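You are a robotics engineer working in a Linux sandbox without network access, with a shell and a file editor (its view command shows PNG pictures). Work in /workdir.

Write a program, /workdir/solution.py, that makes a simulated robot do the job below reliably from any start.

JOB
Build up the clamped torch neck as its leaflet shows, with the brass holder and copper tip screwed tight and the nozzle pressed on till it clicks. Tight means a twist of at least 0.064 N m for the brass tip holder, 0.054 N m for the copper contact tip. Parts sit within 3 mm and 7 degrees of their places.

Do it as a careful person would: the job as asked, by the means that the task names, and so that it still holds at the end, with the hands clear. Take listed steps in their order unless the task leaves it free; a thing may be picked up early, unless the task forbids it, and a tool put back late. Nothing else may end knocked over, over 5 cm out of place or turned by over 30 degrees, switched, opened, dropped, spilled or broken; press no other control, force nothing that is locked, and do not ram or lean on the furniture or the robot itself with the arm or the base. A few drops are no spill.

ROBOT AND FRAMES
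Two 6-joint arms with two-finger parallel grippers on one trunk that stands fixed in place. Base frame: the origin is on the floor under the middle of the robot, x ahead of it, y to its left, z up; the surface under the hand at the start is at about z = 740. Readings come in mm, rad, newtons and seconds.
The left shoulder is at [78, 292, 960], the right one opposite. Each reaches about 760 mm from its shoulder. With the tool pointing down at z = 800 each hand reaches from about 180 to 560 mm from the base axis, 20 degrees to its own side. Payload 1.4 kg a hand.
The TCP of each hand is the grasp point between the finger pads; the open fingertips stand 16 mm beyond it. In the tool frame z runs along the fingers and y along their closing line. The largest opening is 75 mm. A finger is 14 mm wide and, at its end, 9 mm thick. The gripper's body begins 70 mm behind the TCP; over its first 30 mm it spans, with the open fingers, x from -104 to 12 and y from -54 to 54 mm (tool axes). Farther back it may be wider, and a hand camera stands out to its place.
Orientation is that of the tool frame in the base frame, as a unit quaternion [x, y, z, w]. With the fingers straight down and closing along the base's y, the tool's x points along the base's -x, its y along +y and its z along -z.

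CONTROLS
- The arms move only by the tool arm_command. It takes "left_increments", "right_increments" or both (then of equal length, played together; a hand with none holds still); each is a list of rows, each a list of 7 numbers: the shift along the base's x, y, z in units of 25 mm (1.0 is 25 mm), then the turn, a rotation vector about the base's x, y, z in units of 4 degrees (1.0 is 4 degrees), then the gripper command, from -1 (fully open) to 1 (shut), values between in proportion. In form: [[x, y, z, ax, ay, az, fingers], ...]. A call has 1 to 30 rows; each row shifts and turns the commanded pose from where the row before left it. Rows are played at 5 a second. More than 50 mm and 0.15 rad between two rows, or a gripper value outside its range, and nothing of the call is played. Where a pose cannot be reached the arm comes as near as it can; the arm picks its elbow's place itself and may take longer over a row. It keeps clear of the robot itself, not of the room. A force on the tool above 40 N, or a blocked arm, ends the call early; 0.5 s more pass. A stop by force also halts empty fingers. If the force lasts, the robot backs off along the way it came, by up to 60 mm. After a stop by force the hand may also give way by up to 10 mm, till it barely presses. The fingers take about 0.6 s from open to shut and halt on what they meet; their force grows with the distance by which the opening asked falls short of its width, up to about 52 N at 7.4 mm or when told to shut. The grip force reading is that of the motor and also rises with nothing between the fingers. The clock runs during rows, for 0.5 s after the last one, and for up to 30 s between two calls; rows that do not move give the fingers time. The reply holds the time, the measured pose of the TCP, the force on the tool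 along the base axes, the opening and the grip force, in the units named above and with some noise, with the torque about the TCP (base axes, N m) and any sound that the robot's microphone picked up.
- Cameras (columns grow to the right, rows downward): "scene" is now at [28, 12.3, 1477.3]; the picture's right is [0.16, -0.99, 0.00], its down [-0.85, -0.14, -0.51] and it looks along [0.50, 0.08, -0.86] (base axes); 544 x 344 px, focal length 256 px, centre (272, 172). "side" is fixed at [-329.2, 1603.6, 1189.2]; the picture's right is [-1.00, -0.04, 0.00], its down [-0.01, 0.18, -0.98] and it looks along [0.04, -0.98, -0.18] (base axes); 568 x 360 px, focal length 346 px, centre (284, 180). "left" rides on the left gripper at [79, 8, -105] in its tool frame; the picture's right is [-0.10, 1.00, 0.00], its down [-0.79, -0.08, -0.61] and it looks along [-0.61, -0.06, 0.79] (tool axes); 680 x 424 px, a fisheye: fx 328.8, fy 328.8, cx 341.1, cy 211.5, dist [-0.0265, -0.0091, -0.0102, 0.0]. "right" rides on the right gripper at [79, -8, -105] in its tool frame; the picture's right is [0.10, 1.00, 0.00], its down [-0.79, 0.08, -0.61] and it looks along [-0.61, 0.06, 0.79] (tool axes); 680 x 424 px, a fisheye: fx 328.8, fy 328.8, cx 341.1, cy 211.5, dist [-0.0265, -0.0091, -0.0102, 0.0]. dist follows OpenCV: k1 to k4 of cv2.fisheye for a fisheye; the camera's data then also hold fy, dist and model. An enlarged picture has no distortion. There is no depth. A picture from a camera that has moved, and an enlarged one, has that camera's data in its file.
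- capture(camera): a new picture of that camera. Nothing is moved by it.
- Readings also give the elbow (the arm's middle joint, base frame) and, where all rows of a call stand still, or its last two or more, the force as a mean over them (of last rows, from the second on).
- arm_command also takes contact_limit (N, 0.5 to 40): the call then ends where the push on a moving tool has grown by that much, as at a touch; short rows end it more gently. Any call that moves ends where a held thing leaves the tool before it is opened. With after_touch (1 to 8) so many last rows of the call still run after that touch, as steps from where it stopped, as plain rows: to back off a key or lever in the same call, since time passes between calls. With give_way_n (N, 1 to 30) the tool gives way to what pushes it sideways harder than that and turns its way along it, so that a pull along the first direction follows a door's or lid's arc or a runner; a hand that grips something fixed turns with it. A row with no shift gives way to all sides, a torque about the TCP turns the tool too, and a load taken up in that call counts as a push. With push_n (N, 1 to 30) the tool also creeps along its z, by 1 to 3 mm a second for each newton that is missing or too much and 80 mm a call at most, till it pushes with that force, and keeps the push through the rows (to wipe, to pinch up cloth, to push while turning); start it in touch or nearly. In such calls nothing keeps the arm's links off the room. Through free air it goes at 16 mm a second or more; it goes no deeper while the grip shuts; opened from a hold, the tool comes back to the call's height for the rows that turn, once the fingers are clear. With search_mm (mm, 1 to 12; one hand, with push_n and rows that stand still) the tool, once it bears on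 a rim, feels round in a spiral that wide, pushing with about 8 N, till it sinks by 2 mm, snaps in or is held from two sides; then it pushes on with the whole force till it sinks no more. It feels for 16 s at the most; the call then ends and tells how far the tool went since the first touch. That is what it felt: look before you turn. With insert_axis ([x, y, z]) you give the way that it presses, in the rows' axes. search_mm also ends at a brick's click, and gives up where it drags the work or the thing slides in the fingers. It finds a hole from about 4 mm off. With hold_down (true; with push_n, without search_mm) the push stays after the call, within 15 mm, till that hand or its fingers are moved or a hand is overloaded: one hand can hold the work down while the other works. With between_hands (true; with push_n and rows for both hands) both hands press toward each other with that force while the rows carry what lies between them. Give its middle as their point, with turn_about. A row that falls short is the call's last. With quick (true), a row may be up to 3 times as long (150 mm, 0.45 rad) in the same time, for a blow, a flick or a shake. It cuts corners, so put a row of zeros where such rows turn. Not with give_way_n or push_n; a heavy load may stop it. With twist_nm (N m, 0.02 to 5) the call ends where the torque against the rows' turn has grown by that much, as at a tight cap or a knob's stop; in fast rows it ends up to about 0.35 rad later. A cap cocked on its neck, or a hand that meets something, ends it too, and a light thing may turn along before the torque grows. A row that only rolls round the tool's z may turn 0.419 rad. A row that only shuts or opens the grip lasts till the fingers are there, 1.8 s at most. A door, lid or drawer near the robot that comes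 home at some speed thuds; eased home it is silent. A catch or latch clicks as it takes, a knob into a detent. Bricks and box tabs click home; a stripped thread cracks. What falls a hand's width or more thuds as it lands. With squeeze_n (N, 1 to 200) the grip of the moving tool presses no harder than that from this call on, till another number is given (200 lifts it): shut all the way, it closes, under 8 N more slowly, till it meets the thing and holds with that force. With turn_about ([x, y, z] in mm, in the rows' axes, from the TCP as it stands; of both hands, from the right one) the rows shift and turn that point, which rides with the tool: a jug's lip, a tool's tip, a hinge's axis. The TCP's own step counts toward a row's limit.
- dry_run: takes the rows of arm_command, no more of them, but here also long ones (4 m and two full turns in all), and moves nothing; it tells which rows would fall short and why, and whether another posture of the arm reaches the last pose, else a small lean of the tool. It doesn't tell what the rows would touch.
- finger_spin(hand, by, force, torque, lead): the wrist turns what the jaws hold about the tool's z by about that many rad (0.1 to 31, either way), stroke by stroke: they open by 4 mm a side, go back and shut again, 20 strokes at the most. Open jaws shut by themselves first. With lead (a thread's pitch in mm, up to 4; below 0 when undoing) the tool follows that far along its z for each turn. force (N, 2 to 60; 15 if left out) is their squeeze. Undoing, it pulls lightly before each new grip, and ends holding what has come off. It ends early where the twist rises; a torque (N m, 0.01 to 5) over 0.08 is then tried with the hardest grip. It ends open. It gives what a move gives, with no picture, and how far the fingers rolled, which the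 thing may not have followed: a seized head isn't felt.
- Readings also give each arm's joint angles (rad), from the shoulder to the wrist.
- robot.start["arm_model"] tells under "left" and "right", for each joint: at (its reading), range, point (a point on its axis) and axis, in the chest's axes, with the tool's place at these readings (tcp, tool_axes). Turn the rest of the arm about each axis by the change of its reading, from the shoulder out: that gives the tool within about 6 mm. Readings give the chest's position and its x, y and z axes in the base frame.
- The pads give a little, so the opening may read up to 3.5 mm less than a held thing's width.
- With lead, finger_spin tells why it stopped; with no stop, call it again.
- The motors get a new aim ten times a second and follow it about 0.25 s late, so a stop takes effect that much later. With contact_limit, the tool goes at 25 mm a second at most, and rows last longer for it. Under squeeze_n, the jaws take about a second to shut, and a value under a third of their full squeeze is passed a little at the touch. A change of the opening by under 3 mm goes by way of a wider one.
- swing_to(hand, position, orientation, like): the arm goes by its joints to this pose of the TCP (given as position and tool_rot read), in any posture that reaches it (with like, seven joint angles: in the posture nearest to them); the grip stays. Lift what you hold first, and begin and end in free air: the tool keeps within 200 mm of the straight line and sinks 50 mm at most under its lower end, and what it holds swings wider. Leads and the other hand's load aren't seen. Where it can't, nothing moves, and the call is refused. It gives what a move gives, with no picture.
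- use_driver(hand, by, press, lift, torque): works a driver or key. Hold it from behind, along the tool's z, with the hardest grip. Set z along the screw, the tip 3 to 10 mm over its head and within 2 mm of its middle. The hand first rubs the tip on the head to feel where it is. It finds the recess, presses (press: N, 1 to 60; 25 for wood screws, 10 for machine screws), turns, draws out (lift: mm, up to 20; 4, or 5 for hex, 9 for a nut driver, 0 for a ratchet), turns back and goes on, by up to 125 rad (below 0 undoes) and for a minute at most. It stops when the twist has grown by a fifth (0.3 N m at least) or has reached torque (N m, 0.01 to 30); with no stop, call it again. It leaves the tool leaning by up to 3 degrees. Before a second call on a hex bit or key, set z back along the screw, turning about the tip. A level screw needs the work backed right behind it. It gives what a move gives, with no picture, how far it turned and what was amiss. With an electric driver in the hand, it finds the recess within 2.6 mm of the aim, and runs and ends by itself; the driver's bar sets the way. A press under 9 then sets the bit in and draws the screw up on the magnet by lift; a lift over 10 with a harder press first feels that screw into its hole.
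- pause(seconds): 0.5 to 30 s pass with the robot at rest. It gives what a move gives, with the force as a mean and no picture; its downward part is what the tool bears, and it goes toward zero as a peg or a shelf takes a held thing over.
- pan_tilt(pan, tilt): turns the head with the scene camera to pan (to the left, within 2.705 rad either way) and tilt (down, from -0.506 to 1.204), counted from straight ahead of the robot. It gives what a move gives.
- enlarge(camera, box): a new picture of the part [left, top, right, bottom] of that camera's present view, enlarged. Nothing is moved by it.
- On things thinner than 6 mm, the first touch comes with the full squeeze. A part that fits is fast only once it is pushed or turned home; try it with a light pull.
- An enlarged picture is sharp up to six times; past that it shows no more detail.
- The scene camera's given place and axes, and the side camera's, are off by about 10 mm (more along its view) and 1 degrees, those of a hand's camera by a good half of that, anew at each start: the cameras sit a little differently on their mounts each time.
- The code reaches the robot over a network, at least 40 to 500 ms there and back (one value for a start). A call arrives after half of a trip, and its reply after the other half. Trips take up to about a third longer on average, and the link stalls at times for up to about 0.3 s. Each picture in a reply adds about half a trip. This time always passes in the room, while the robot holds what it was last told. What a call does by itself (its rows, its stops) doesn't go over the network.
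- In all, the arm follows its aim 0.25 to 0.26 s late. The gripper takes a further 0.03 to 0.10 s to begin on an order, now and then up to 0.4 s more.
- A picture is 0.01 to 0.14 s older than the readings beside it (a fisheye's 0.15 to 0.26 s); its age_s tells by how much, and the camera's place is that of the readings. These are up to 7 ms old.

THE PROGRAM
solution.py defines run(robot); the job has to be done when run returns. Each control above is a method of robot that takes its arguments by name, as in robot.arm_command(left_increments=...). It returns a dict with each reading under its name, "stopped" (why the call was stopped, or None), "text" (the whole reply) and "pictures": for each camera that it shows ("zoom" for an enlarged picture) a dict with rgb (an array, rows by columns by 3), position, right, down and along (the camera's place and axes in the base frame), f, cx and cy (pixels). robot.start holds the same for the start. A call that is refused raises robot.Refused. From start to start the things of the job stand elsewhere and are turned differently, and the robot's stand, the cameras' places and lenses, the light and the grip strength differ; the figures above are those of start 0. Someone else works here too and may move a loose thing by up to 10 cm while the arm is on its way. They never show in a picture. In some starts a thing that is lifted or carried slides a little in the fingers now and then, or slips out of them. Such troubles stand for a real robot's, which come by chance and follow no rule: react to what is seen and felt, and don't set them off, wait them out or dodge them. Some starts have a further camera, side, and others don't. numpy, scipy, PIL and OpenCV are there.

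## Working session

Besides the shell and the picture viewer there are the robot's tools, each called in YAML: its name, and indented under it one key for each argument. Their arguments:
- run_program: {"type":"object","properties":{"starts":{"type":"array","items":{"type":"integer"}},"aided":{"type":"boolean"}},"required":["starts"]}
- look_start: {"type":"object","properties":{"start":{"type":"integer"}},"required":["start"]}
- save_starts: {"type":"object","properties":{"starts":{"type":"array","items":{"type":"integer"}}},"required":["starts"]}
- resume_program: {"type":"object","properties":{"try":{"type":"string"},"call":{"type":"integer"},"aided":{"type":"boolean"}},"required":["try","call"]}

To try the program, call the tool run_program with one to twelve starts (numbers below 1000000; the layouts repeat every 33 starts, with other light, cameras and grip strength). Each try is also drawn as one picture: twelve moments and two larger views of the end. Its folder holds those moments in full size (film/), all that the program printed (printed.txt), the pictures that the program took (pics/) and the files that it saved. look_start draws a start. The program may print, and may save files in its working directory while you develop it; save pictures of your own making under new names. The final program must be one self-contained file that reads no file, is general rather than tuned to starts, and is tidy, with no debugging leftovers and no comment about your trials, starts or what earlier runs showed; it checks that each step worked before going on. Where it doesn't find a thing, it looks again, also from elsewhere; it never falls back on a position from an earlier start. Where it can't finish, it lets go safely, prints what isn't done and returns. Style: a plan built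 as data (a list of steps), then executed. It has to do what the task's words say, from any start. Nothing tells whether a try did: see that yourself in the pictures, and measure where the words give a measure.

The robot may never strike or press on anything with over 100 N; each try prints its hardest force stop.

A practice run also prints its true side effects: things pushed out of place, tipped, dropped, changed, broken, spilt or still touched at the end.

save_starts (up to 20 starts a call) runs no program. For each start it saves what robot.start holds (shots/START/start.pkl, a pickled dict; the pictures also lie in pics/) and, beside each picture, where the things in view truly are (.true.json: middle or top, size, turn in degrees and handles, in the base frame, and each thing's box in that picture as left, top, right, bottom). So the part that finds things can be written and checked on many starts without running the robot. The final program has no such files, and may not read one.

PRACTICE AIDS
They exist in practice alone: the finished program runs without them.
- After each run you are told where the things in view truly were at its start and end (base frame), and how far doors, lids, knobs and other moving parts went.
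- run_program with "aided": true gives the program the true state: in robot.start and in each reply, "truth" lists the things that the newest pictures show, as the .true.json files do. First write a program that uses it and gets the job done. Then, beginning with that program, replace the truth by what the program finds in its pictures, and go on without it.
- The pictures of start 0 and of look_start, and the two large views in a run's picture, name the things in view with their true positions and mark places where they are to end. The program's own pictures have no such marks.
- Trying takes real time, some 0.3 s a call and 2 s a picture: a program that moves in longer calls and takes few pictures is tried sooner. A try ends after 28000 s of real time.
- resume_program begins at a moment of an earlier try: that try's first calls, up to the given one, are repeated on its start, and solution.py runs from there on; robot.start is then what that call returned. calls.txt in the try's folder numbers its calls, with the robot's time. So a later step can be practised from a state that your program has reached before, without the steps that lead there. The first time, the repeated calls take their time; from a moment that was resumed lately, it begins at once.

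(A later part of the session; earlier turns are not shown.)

run_program:
  starts: [198,199,200,201,202,203,204,205,206,207,208,209]

```text
start 198: the program ran to its end; ended at 811 s after 535 calls; force stops 0; side effects: none; picture: runs/057_start198/film.png
truly, at the start (base frame, mm): insulator ring middle [408.0, 93.0, 746.0], turned -136.0 degrees; gas diffuser middle [459.0, 75.0, 752.0], turned -45.0 degrees; brass tip holder middle [443.0, -22.0, 765.0], turned -133.0 degrees; copper contact tip middle [357.0, -93.0, 757.0], turned 73.0 degrees; conical nozzle middle [393.0, 172.0, 778.0], turned 147.0 degrees; yellow control lead middle [407.0, -370.0, 745.0]; blue peg board middle [421.0, -129.0, 753.0], turned -94.0 degrees; yellow plug middle [523.0, -340.0, 749.0], turned -90.0 degrees; black power lead middle [408.0, -505.0, 746.0]; yellow plug middle [523.0, -400.0, 749.0], turned -90.0 degrees; black plug middle [523.0, -475.0, 751.0], turned -90.0 degrees; black plug middle [523.0, -535.0, 751.0], turned -90.0 degrees
truly, at the end (base frame, mm): insulator ring middle [556.0, -25.0, 861.0], turned -107.0 degrees; gas diffuser middle [555.0, -25.0, 895.0], turned -17.0 degrees; brass tip holder middle [556.0, -25.0, 896.0], turned -63.0 degrees; copper contact tip middle [556.0, -25.0, 918.0], turned 72.0 degrees; conical nozzle middle [555.0, -25.0, 905.0], turned 161.0 degrees
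Done: raise the arms out of the head's view
Done: find the neck and the parts
Done: slide the insulator ring over the neck
Done: set the brass tip holder on the stud
Done: screw the brass tip holder tight
Done: slide the gas diffuser over the holder
Done: set the copper contact tip in the holder
The copper contact tip resists a twist of 0.131 N m.
Done: screw the copper contact tip tight
Done: slide the nozzle over the tip
Done: press the nozzle on till it clicks
Done: take the hands away

start 199: the program ran to its end; ended at 808 s after 538 calls; force stops 0; side effects: none; picture: runs/057_start199/film.png
truly, at the start (base frame, mm): insulator ring middle [404.0, 42.0, 758.0], turned -78.0 degrees; gas diffuser middle [493.0, 102.0, 752.0], turned -126.0 degrees; brass tip holder middle [356.0, 111.0, 753.0], turned 148.0 degrees; copper contact tip middle [354.0, -200.0, 757.0], turned -112.0 degrees; conical nozzle middle [385.0, 270.0, 778.0], turned 110.0 degrees; yellow control lead middle [407.0, -270.0, 745.0]; black power lead middle [408.0, -405.0, 746.0]; yellow plug middle [523.0, -300.0, 749.0], turned -90.0 degrees; yellow plug middle [523.0, -240.0, 749.0], turned -90.0 degrees; black plug middle [523.0, -375.0, 751.0], turned -90.0 degrees; black plug middle [523.0, -435.0, 751.0], turned -90.0 degrees; red plug middle [523.0, -510.0, 748.0], turned -90.0 degrees; blue peg board middle [427.0, 70.0, 753.0], turned -88.0 degrees
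truly, at the end (base frame, mm): insulator ring middle [556.0, 75.0, 861.0], turned -103.0 degrees; gas diffuser middle [556.0, 75.0, 895.0], turned -156.0 degrees; brass tip holder middle [556.0, 75.0, 896.0], turned -175.0 degrees; copper contact tip middle [556.0, 75.0, 918.0], turned -32.0 degrees; conical nozzle middle [556.0, 75.0, 905.0], turned 53.0 degrees
Done: raise the arms out of the head's view
Done: find the neck and the parts
Done: slide the insulator ring over the neck
Done: set the brass tip holder on the stud
Done: screw the brass tip holder tight
Done: slide the gas diffuser over the holder
Done: set the copper contact tip in the holder
The copper contact tip resists a twist of 0.150 N m.
Done: screw the copper contact tip tight
Done: slide the nozzle over the tip
Done: press the nozzle on till it clicks
Done: take the hands away

start 200: the program ran to its end; ended at 773 s after 528 calls; force stops 0; side effects: none; picture: runs/057_start200/film.png
truly, at the start (base frame, mm): insulator ring middle [322.0, 7.0, 746.0], turned 49.0 degrees; gas diffuser middle [448.0, -128.0, 752.0], turned -61.0 degrees; brass tip holder middle [483.0, -89.0, 753.0], turned -92.0 degrees; copper contact tip middle [322.0, 208.0, 757.0], turned 84.0 degrees; conical nozzle middle [470.0, 28.0, 778.0], turned 122.0 degrees; yellow control lead middle [407.0, -270.0, 745.0]; blue peg board middle [404.0, 39.0, 753.0], turned -90.0 degrees; yellow plug middle [523.0, -240.0, 749.0], turned -90.0 degrees; yellow plug middle [523.0, -300.0, 749.0], turned -90.0 degrees; black power lead middle [408.0, -405.0, 746.0]; black plug middle [523.0, -375.0, 751.0], turned -90.0 degrees
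truly, at the end (base frame, mm): insulator ring middle [556.0, 74.0, 861.0], turned 114.0 degrees; gas diffuser middle [557.0, 75.0, 895.0], turned -84.0 degrees; copper contact tip middle [556.0, 75.0, 918.0], turned 133.0 degrees; conical nozzle middle [556.0, 74.0, 905.0], turned 97.0 degrees
Done: raise the arms out of the head's view
Done: find the neck and the parts
Done: slide the insulator ring over the neck
Done: set the brass tip holder on the stud
Done: screw the brass tip holder tight
Done: slide the gas diffuser over the holder
Done: set the copper contact tip in the holder
The copper contact tip resists a twist of 0.195 N m.
Done: screw the copper contact tip tight
Done: slide the nozzle over the tip
Done: press the nozzle on till it clicks
Done: take the hands away

start 201: the program ran to its end; ended at 870 s after 557 calls; force stops 0; side effects: none; picture: runs/057_start201/film.png
truly, at the start (base frame, mm): insulator ring middle [345.0, -116.0, 746.0], turned 172.0 degrees; gas diffuser middle [326.0, 32.0, 752.0], turned -40.0 degrees; brass tip holder middle [494.0, -77.0, 753.0], turned 115.0 degrees; copper contact tip middle [362.0, -170.0, 757.0], turned 173.0 degrees; conical nozzle middle [486.0, 16.0, 778.0], turned -179.0 degrees; yellow control lead middle [407.0, -370.0, 745.0]; yellow plug middle [523.0, -340.0, 749.0], turned -90.0 degrees; yellow plug middle [523.0, -400.0, 749.0], turned -90.0 degrees; black power lead middle [408.0, -505.0, 746.0]; black plug middle [523.0, -475.0, 751.0], turned -90.0 degrees; blue peg board middle [455.0, -63.0, 753.0], turned -80.0 degrees; black plug middle [523.0, -535.0, 751.0], turned -90.0 degrees; red plug middle [523.0, -610.0, 748.0], turned -90.0 degrees
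truly, at the end (base frame, mm): insulator ring middle [556.0, -24.0, 861.0], turned -138.0 degrees; gas diffuser middle [555.0, -25.0, 895.0], turned -71.0 degrees; brass tip holder middle [556.0, -25.0, 896.0], turned 59.0 degrees; copper contact tip middle [556.0, -25.0, 918.0], turned 143.0 degrees; conical nozzle middle [555.0, -25.0, 905.0], turned 165.0 degrees
Done: raise the arms out of the head's view
Done: find the neck and the parts
Trouble: the insulator ring is not where it was.
Done: slide the insulator ring over the neck
Done: set the brass tip holder on the stud
Done: screw the brass tip holder tight
Done: slide the gas diffuser over the holder
Done: set the copper contact tip in the holder
The copper contact tip resists a twist of 0.116 N m.
Done: screw the copper contact tip tight
Done: slide the nozzle over the tip
Done: press the nozzle on till it clicks
Done: take the hands away

start 202: the program ran to its end; ended at 726 s after 526 calls; force stops 0; side effects: none; picture: runs/057_start202/film.png
truly, at the start (base frame, mm): insulator ring middle [327.0, -151.0, 746.0], turned -155.0 degrees; gas diffuser middle [482.0, -207.0, 752.0], turned -54.0 degrees; brass tip holder middle [333.0, 147.0, 753.0], turned -125.0 degrees; copper contact tip middle [533.0, 55.0, 757.0], turned 137.0 degrees; conical nozzle middle [427.0, 134.0, 778.0], turned -172.0 degrees; yellow control lead middle [407.0, -370.0, 745.0]; yellow plug middle [523.0, -340.0, 749.0], turned -90.0 degrees; black power lead middle [408.0, -505.0, 746.0]; yellow plug middle [523.0, -400.0, 749.0], turned -90.0 degrees; black plug middle [523.0, -475.0, 751.0], turned -90.0 degrees; blue peg board middle [406.0, -45.0, 753.0], turned -90.0 degrees;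 black plug middle [523.0, -535.0, 751.0], turned -90.0 degrees
truly, at the end (base frame, mm): insulator ring middle [556.0, -25.0, 861.0], turned 174.0 degrees; gas diffuser middle [556.0, -25.0, 895.0], turned -24.0 degrees; brass tip holder middle [556.0, -25.0, 896.0], turned 179.0 degrees; copper contact tip middle [556.0, -25.0, 918.0], turned 165.0 degrees; conical nozzle middle [556.0, -25.0, 905.0], turned -143.0 degrees
Done: raise the arms out of the head's view
Done: find the neck and the parts
Done: slide the insulator ring over the neck
Done: set the brass tip holder on the stud
Done: screw the brass tip holder tight
Done: slide the gas diffuser over the holder
Done: set the copper contact tip in the holder
The copper contact tip resists a twist of 0.173 N m.
Done: screw the copper contact tip tight
Done: slide the nozzle over the tip
Done: press the nozzle on till it clicks
Done: take the hands away

start 203: the program ran to its end; ended at 796 s after 534 calls; force stops 0; side effects: none; picture: runs/057_start203/film.png
truly, at the start (base frame, mm): insulator ring middle [492.0, 225.0, 746.0], turned -125.0 degrees; gas diffuser middle [492.0, 44.0, 752.0], turned 151.0 degrees; brass tip holder middle [462.0, 100.0, 753.0], turned -180.0 degrees; copper contact tip middle [441.0, -86.0, 757.0], turned 150.0 degrees; conical nozzle middle [319.0, 116.0, 778.0], turned 14.0 degrees; blue peg board middle [406.0, 155.0, 753.0], turned -90.0 degrees; yellow control lead middle [407.0, -170.0, 745.0]; yellow plug middle [523.0, -140.0, 749.0], turned -90.0 degrees; black power lead middle [408.0, -305.0, 746.0]; yellow plug middle [523.0, -200.0, 749.0], turned -90.0 degrees; black plug middle [523.0, -275.0, 751.0], turned -90.0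 degrees
truly, at the end (base frame, mm): insulator ring middle [557.0, 175.0, 861.0], turned -138.0 degrees; gas diffuser middle [556.0, 176.0, 895.0], turned 136.0 degrees; brass tip holder middle [556.0, 175.0, 896.0], turned -103.0 degrees; copper contact tip middle [556.0, 175.0, 918.0], turned 137.0 degrees; conical nozzle middle [555.0, 175.0, 905.0], turned 106.0 degrees
Done: raise the arms out of the head's view
Done: find the neck and the parts
Done: slide the insulator ring over the neck
Done: set the brass tip holder on the stud
Done: screw the brass tip holder tight
Done: slide the gas diffuser over the holder
Done: set the copper contact tip in the holder
The copper contact tip resists a twist of 0.129 N m.
Done: screw the copper contact tip tight
Done: slide the nozzle over the tip
Done: press the nozzle on till it clicks
Done: take the hands away

start 204: the program ran to its end; ended at 882 s after 616 calls; force stops 0; side effects: none; picture: runs/057_start204/film.png
truly, at the start (base frame, mm): insulator ring middle [357.0, -151.0, 754.0], turned -169.0 degrees; gas diffuser middle [309.0, 69.0, 752.0], turned -8.0 degrees; brass tip holder middle [424.0, 60.0, 753.0], turned -175.0 degrees; copper contact tip middle [339.0, -254.0, 757.0], turned 88.0 degrees; conical nozzle middle [284.0, 152.0, 778.0], turned -40.0 degrees; yellow control lead middle [357.0, -320.0, 745.0]; blue peg board middle [368.0, 16.0, 753.0], turned -92.0 degrees; yellow plug middle [473.0, -290.0, 749.0], turned -90.0 degrees; yellow plug middle [473.0, -350.0, 749.0], turned -90.0 degrees; black power lead middle [358.0, -455.0, 746.0]; black plug middle [473.0, -425.0, 751.0], turned -90.0 degrees
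truly, at the end (base frame, mm): insulator ring middle [507.0, 25.0, 861.0], turned -125.0 degrees; gas diffuser middle [506.0, 25.0, 895.0], turned -34.0 degrees; brass tip holder middle [506.0, 25.0, 896.0], turned -173.0 degrees; copper contact tip middle [506.0, 25.0, 918.0], turned 130.0 degrees; conical nozzle middle [505.0, 26.0, 905.0], turned 17.0 degrees
Done: raise the arms out of the head's view
Done: find the neck and the parts
Trouble: the insulator ring is not where it was.
Done: slide the insulator ring over the neck
Done: set the brass tip holder on the stud
Done: screw the brass tip holder tight
Done: slide the gas diffuser over the holder
Done: set the copper contact tip in the holder
The copper contact tip resists a twist of 0.172 N m.
Done: screw the copper contact tip tight
Done: slide the nozzle over the tip
Done: press the nozzle on till it clicks
Done: take the hands away

start 205: the program ran to its end; ended at 753 s after 546 calls; force stops 0; side effects: none; picture: runs/057_start205/film.png
truly, at the start (base frame, mm): insulator ring middle [340.0, 24.0, 746.0], turned -92.0 degrees; gas diffuser middle [472.0, -124.0, 752.0], turned 175.0 degrees; brass tip holder middle [337.0, -213.0, 753.0], turned 180.0 degrees; copper contact tip middle [355.0, 78.0, 757.0], turned -46.0 degrees; conical nozzle middle [486.0, 99.0, 778.0], turned 34.0 degrees; yellow control lead middle [407.0, -370.0, 745.0]; blue peg board middle [406.0, -45.0, 753.0], turned -90.0 degrees; yellow plug middle [523.0, -340.0, 749.0], turned -90.0 degrees; black power lead middle [408.0, -505.0, 746.0]; yellow plug middle [523.0, -400.0, 749.0], turned -90.0 degrees; black plug middle [523.0, -475.0, 751.0], turned -90.0 degrees; black plug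 middle [523.0, -535.0, 751.0], turned -90.0 degrees
truly, at the end (base frame, mm): insulator ring middle [557.0, -25.0, 861.0], turned -108.0 degrees; gas diffuser middle [556.0, -25.0, 895.0], turned -172.0 degrees; brass tip holder middle [556.0, -25.0, 896.0], turned -124.0 degrees; copper contact tip middle [556.0, -25.0, 918.0], turned -47.0 degrees; conical nozzle middle [556.0, -25.0, 905.0], turned 62.0 degrees
Done: raise the arms out of the head's view
Done: find the neck and the parts
Done: slide the insulator ring over the neck
Done: set the brass tip holder on the stud
Done: screw the brass tip holder tight
Done: slide the gas diffuser over the holder
Done: set the copper contact tip in the holder
The copper contact tip resists a twist of 0.156 N m.
Done: screw the copper contact tip tight
Done: slide the nozzle over the tip
Done: press the nozzle on till it clicks
Done: take the hands away

start 206: the program ran to its end; ended at 837 s after 551 calls; force stops 0; side effects: none; picture: runs/057_start206/film.png
truly, at the start (base frame, mm): insulator ring middle [401.0, 63.0, 753.0], turned 15.0 degrees; gas diffuser middle [371.0, 44.0, 750.0], turned -130.0 degrees; brass tip holder middle [563.0, 71.0, 753.0], turned -97.0 degrees; copper contact tip middle [291.0, -100.0, 757.0], turned 93.0 degrees; conical nozzle middle [373.0, 113.0, 778.0], turned 114.0 degrees; yellow control lead middle [168.0, -196.0, 745.0]; yellow plug middle [271.0, -257.0, 749.0], turned -135.0 degrees; yellow plug middle [229.0, -299.0, 749.0], turned -135.0 degrees; blue peg board middle [453.0, 71.0, 753.0], turned -128.0 degrees; black plug middle [176.0, -352.0, 751.0], turned -135.0 degrees; black plug middle [133.0, -395.0, 751.0], turned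 -135.0 degrees
truly, at the end (base frame, mm): insulator ring middle [517.0, -57.0, 861.0], turned -79.0 degrees; gas diffuser middle [517.0, -57.0, 895.0], turned 149.0 degrees; brass tip holder middle [517.0, -57.0, 896.0], turned -91.0 degrees; copper contact tip middle [517.0, -57.0, 918.0], turned 32.0 degrees; conical nozzle middle [516.0, -58.0, 905.0], turned 112.0 degrees
Done: raise the arms out of the head's view
Done: find the neck and the parts
Trouble: there is no clear way for the right arm.
Done: slide the insulator ring over the neck
Done: set the brass tip holder on the stud
Done: screw the brass tip holder tight
Done: slide the gas diffuser over the holder
Done: set the copper contact tip in the holder
The copper contact tip resists a twist of 0.145 N m.
Done: screw the copper contact tip tight
Done: slide the nozzle over the tip
Done: press the nozzle on till it clicks
Done: take the hands away

start 207: the program ran to its end; ended at 754 s after 534 calls; force stops 0; side effects: none; picture: runs/057_start207/film.png
truly, at the start (base frame, mm): insulator ring middle [339.0, -51.0, 758.0], turned 114.0 degrees; gas diffuser middle [577.0, 103.0, 752.0], turned -148.0 degrees; brass tip holder middle [390.0, -112.0, 753.0], turned 21.0 degrees; copper contact tip middle [337.0, -186.0, 757.0], turned -94.0 degrees; conical nozzle middle [319.0, 43.0, 778.0], turned -48.0 degrees; yellow plug middle [271.0, -257.0, 749.0], turned -135.0 degrees; yellow control lead middle [168.0, -196.0, 745.0]; yellow plug middle [229.0, -299.0, 749.0], turned -135.0 degrees; blue peg board middle [430.0, 58.0, 753.0], turned -136.0 degrees; black plug middle [176.0, -352.0, 751.0], turned -135.0 degrees; black power lead middle [73.0, -292.0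, 746.0]; leaflet middle [676.0, -219.0, 873.0], turned -139.0 degrees
truly, at the end (base frame, mm): insulator ring middle [518.0, -57.0, 861.0], turned 111.0 degrees; gas diffuser middle [516.0, -57.0, 895.0], turned -167.0 degrees; brass tip holder middle [517.0, -57.0, 896.0], turned -4.0 degrees; copper contact tip middle [517.0, -57.0, 918.0], turned -22.0 degrees; conical nozzle middle [516.0, -58.0, 905.0], turned -80.0 degrees
Done: raise the arms out of the head's view
Done: find the neck and the parts
Done: slide the insulator ring over the neck
Done: set the brass tip holder on the stud
Done: screw the brass tip holder tight
Done: slide the gas diffuser over the holder
Done: set the copper contact tip in the holder
The copper contact tip resists a twist of 0.124 N m.
Done: screw the copper contact tip tight
Done: slide the nozzle over the tip
Done: press the nozzle on till it clicks
Done: take the hands away

start 208: the program ran to its end; ended at 783 s after 555 calls; force stops 0; side effects: none; picture: runs/057_start208/film.png
truly, at the start (base frame, mm): insulator ring middle [384.0, 208.0, 746.0], turned 117.0 degrees; gas diffuser middle [427.0, -144.0, 752.0], turned 61.0 degrees; brass tip holder middle [446.0, 76.0, 753.0], turned -21.0 degrees; copper contact tip middle [283.0, -128.0, 757.0], turned -67.0 degrees; conical nozzle middle [362.0, -200.0, 778.0], turned 62.0 degrees; blue peg board middle [356.0, 5.0, 753.0], turned -90.0 degrees; yellow control lead middle [357.0, -320.0, 745.0]; yellow plug middle [473.0, -290.0, 749.0], turned -90.0 degrees; yellow plug middle [473.0, -350.0, 749.0], turned -90.0 degrees; black power lead middle [358.0, -455.0, 746.0]; black plug middle [473.0, -425.0, 751.0], turned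 -90.0 degrees
truly, at the end (base frame, mm): insulator ring middle [507.0, 25.0, 861.0], turned 177.0 degrees; gas diffuser middle [506.0, 24.0, 895.0], turned 118.0 degrees; brass tip holder middle [506.0, 25.0, 896.0], turned -62.0 degrees; copper contact tip middle [506.0, 25.0, 918.0], turned 36.0 degrees; conical nozzle middle [506.0, 25.0, 905.0], turned 121.0 degrees
Done: raise the arms out of the head's view
Done: find the neck and the parts
Trouble: the insulator ring is not where it was.
Done: slide the insulator ring over the neck
Done: set the brass tip holder on the stud
Done: screw the brass tip holder tight
Done: slide the gas diffuser over the holder
Done: set the copper contact tip in the holder
The copper contact tip resists a twist of 0.185 N m.
Done: screw the copper contact tip tight
Done: slide the nozzle over the tip
Done: press the nozzle on till it clicks
Done: take the hands away

start 209: the program ran to its end; ended at 3585 s after 1233 calls; force stops 0; side effects: th nozzle on the floor; picture: runs/057_start209/film.png
truly, at the start (base frame, mm): insulator ring middle [542.0, 195.0, 746.0], turned -160.0 degrees; gas diffuser middle [397.0, 74.0, 752.0], turned -80.0 degrees; brass tip holder middle [417.0, -107.0, 765.0], turned 86.0 degrees; conical nozzle middle [286.0, -25.0, 778.0], turned -122.0 degrees; yellow control lead middle [238.0, -196.0, 745.0]; blue peg board middle [430.0, -61.0, 753.0], turned -139.0 degrees; yellow plug middle [342.0, -257.0, 749.0], turned -135.0 degrees; yellow plug middle [299.0, -299.0, 749.0], turned -135.0 degrees; black power lead middle [143.0, -292.0, 746.0]; black plug middle [246.0, -352.0, 751.0], turned -135.0 degrees; black plug middle [204.0, -395.0, 751.0],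 turned -135.0 degrees
truly, at the end (base frame, mm): insulator ring middle [588.0, -57.0, 861.0], turned 162.0 degrees; gas diffuser middle [587.0, -57.0, 895.0], turned -54.0 degrees; brass tip holder middle [588.0, -57.0, 896.0], turned 56.0 degrees; copper contact tip middle [588.0, -57.0, 918.0], turned 13.0 degrees; conical nozzle middle [754.0, 393.0, 14.0], turned -83.0 degrees
Done: raise the arms out of the head's view
Done: find the neck and the parts
Done: slide the insulator ring over the neck
Done: set the brass tip holder on the stud
Done: screw the brass tip holder tight
Done: slide the gas diffuser over the holder
Done: set the copper contact tip in the holder
The copper contact tip resists a twist of 0.167 N m.
Done: screw the copper contact tip tight
Trouble: the nozzle is not between the fingers.
Trouble: the nozzle is nowhere to be seen.
Trouble: the nozzle is not where it was.
Trouble: the nozzle is nowhere to be seen.
Trouble: the nozzle is nowhere to be seen.
Trouble: the nozzle is nowhere to be seen.
Trouble: the nozzle is nowhere to be seen.
Trouble: the nozzle is nowhere to be seen.
Trouble: the nozzle is nowhere to be seen.
Trouble: the nozzle is nowhere to be seen.
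Not done: slide the nozzle over the tip; press the nozzle on till it clicks; take the hands away
```

```bash
cd /workdir && cat lg.sh ims.py; ls runs/057_start209 | head; wc -l runs/057_start209/calls.txt; ls runs/057_start209/pics | wc -l
```

```text
#!/bin/bash
# lg.sh START [from to] [grep pattern]: part of the last log of that start (or of the run folder given)
f=/workdir/runs/$1/log.txt; [ -f $f ] || f=$(ls /workdir/runs/*_start$1/log.txt | tail -1)
awk -v a=${2:-0} -v b=${3:-99999} '{n=substr($1,2)+0} n>=a&&n<=b' $f | grep -v 'so far' | grep -E "${4:-.}" | sed -E 's/ +/ /g; s/\[ /[/g; s/ \]/]/g; s/\.0([],])/\1/g; s/insulator |brass tip |copper contact |gas //' | cut -c1-${W:-170}
import sys,glob
from dbg import *
d=sys.argv[1] if not sys.argv[1].isdigit() else None
if d is None: d=sorted(glob.glob('runs/*_start'+sys.argv[1]))[-1]
lo,hi=map(int,sys.argv[2:4]) if len(sys.argv)>3 else (0,9999)
f=[x for x in sorted(glob.glob(d+'/ims/*.png')) if lo<=int(x[-8:-4])<=hi][:24]
ims=[np.asarray(Image.open(x))[:300] for x in f];sheet(ims,min(4,len(ims)));print(len(f))
calls.txt
film
film.png
pics
printed.txt
solution.py
1233 runs/057_start209/calls.txt
772
```

View /workdir/runs/057_start209/film.png

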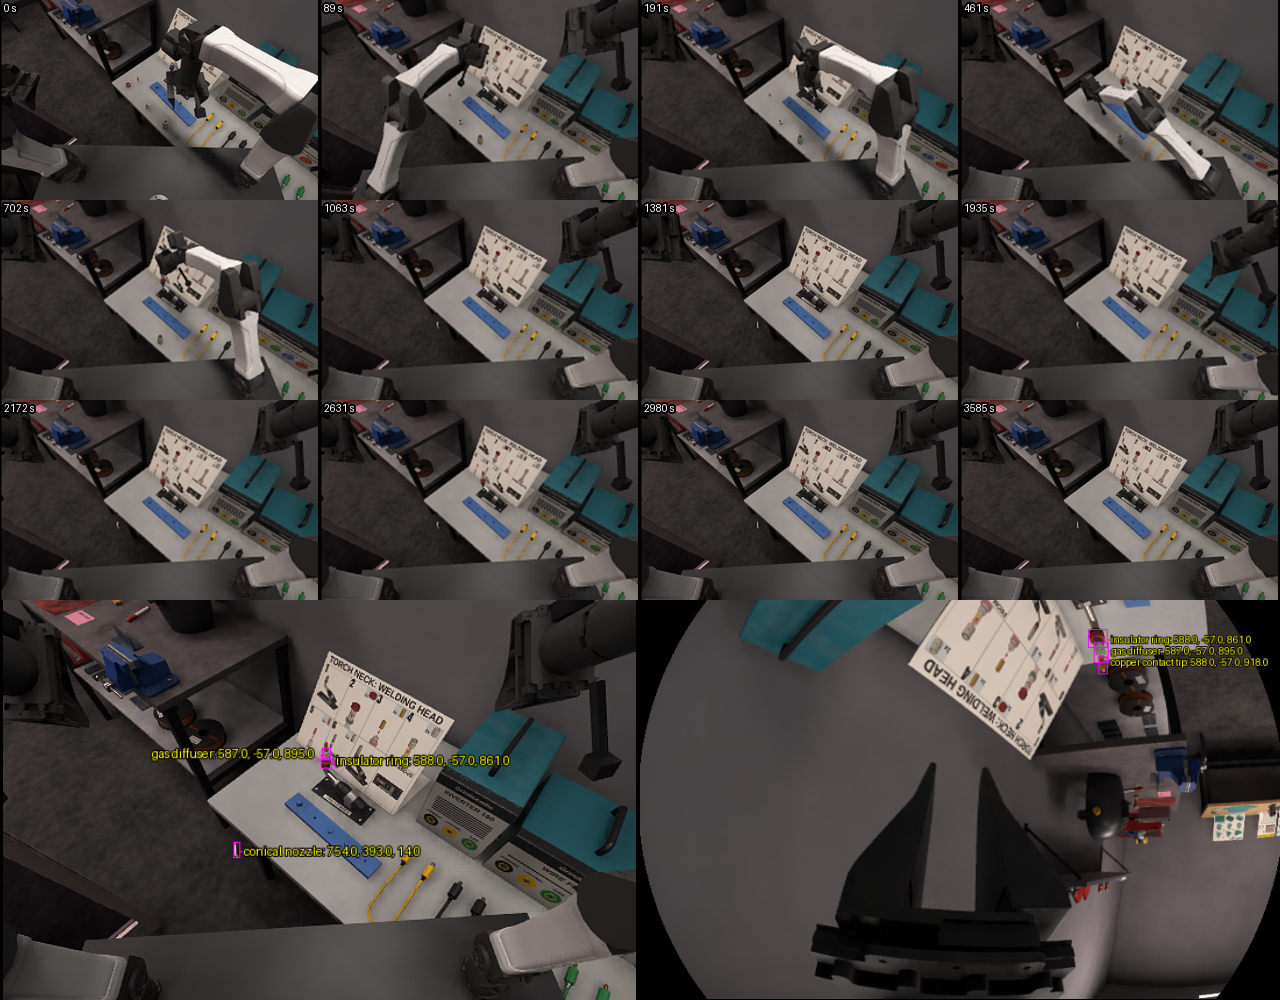

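```bash
cd /workdir && sed -n 1,3p runs/057_start209/calls.txt | cut -c1-250; awk '{print}' runs/057_start209/calls.txt | sed -n 480,560p | cut -c1-200
```

```text
1 4.8 s arm_command
2 11.2 s arm_command
3 11.3 s capture
480 682.1 s arm_command
481 683.2 s arm_command
482 684.2 s arm_command
483 685.4 s arm_command
484 687.1 s arm_command
485 688.5 s arm_command
486 689.5 s arm_command
487 690.5 s arm_command
488 691.6 s arm_command
489 692.8 s arm_command
490 694.5 s arm_command
491 695.9 s arm_command
492 696.9 s arm_command
493 698.0 s arm_command
494 699.0 s arm_command
495 700.2 s arm_command
496 701.9 s arm_command
497 702.9 s arm_command
498 703.9 s arm_command
499 705.0 s arm_command
500 706.6 s arm_command
501 707.7 s arm_command
502 708.7 s arm_command
503 709.8 s arm_command
504 711.4 s arm_command
505 712.4 s arm_command
506 713.4 s arm_command
507 714.5 s arm_command
508 716.1 s arm_command
509 717.1 s arm_command
510 718.1 s arm_command
511 719.2 s arm_command
512 719.3 s dry_run
513 721.5 s arm_command
514 722.4 s dry_run
515 728.8 s arm_command
516 729.9 s pause
517 730.0 s enlarge
518 731.9 s arm_command
519 734.1 s arm_command
520 735.3 s pause
521 735.4 s enlarge
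522 737.2 s arm_command
523 738.5 s arm_command
524 739.9 s arm_command
525 741.7 s arm_command
526 742.8 s pause
527 743.0 s enlarge
528 743.6 s dry_run
529 750.2 s arm_command
530 751.2 s arm_command
531 752.3 s pause
532 752.4 s enlarge
533 753.9 s arm_command
534 754.0 s dry_run
535 756.0 s arm_command
536 756.2 s dry_run
537 760.6 s arm_command
538 760.7 s capture
539 760.9 s enlarge
540 761.1 s enlarge
541 761.3 s enlarge
542 761.5 s enlarge
543 761.7 s enlarge
544 761.9 s enlarge
545 762.1 s enlarge
546 762.3 s enlarge
547 762.5 s enlarge
548 762.6 s enlarge
549 762.8 s enlarge
550 763.0 s enlarge
551 763.2 s enlarge
552 763.4 s enlarge
553 763.6 s enlarge
554 763.8 s enlarge
555 794.0 s dry_run
556 799.6 s arm_command
557 800.7 s pause
558 800.9 s enlarge
559 801.4 s enlarge
560 802.6 s enlarge
```

```bash
cd /workdir; wc -l src/*
```

```text
   111 src/a_geometry.py
   189 src/b_shapes.py
   157 src/c_vision.py
    90 src/d_kinematics.py
   227 src/e_bench.py
   300 src/f_arm.py
   162 src/g_calibrate.py
   116 src/h_survey.py
   107 src/i_finder.py
   247 src/j_grasp.py
   254 src/k_work.py
   179 src/l_job.py
  2139 total
```

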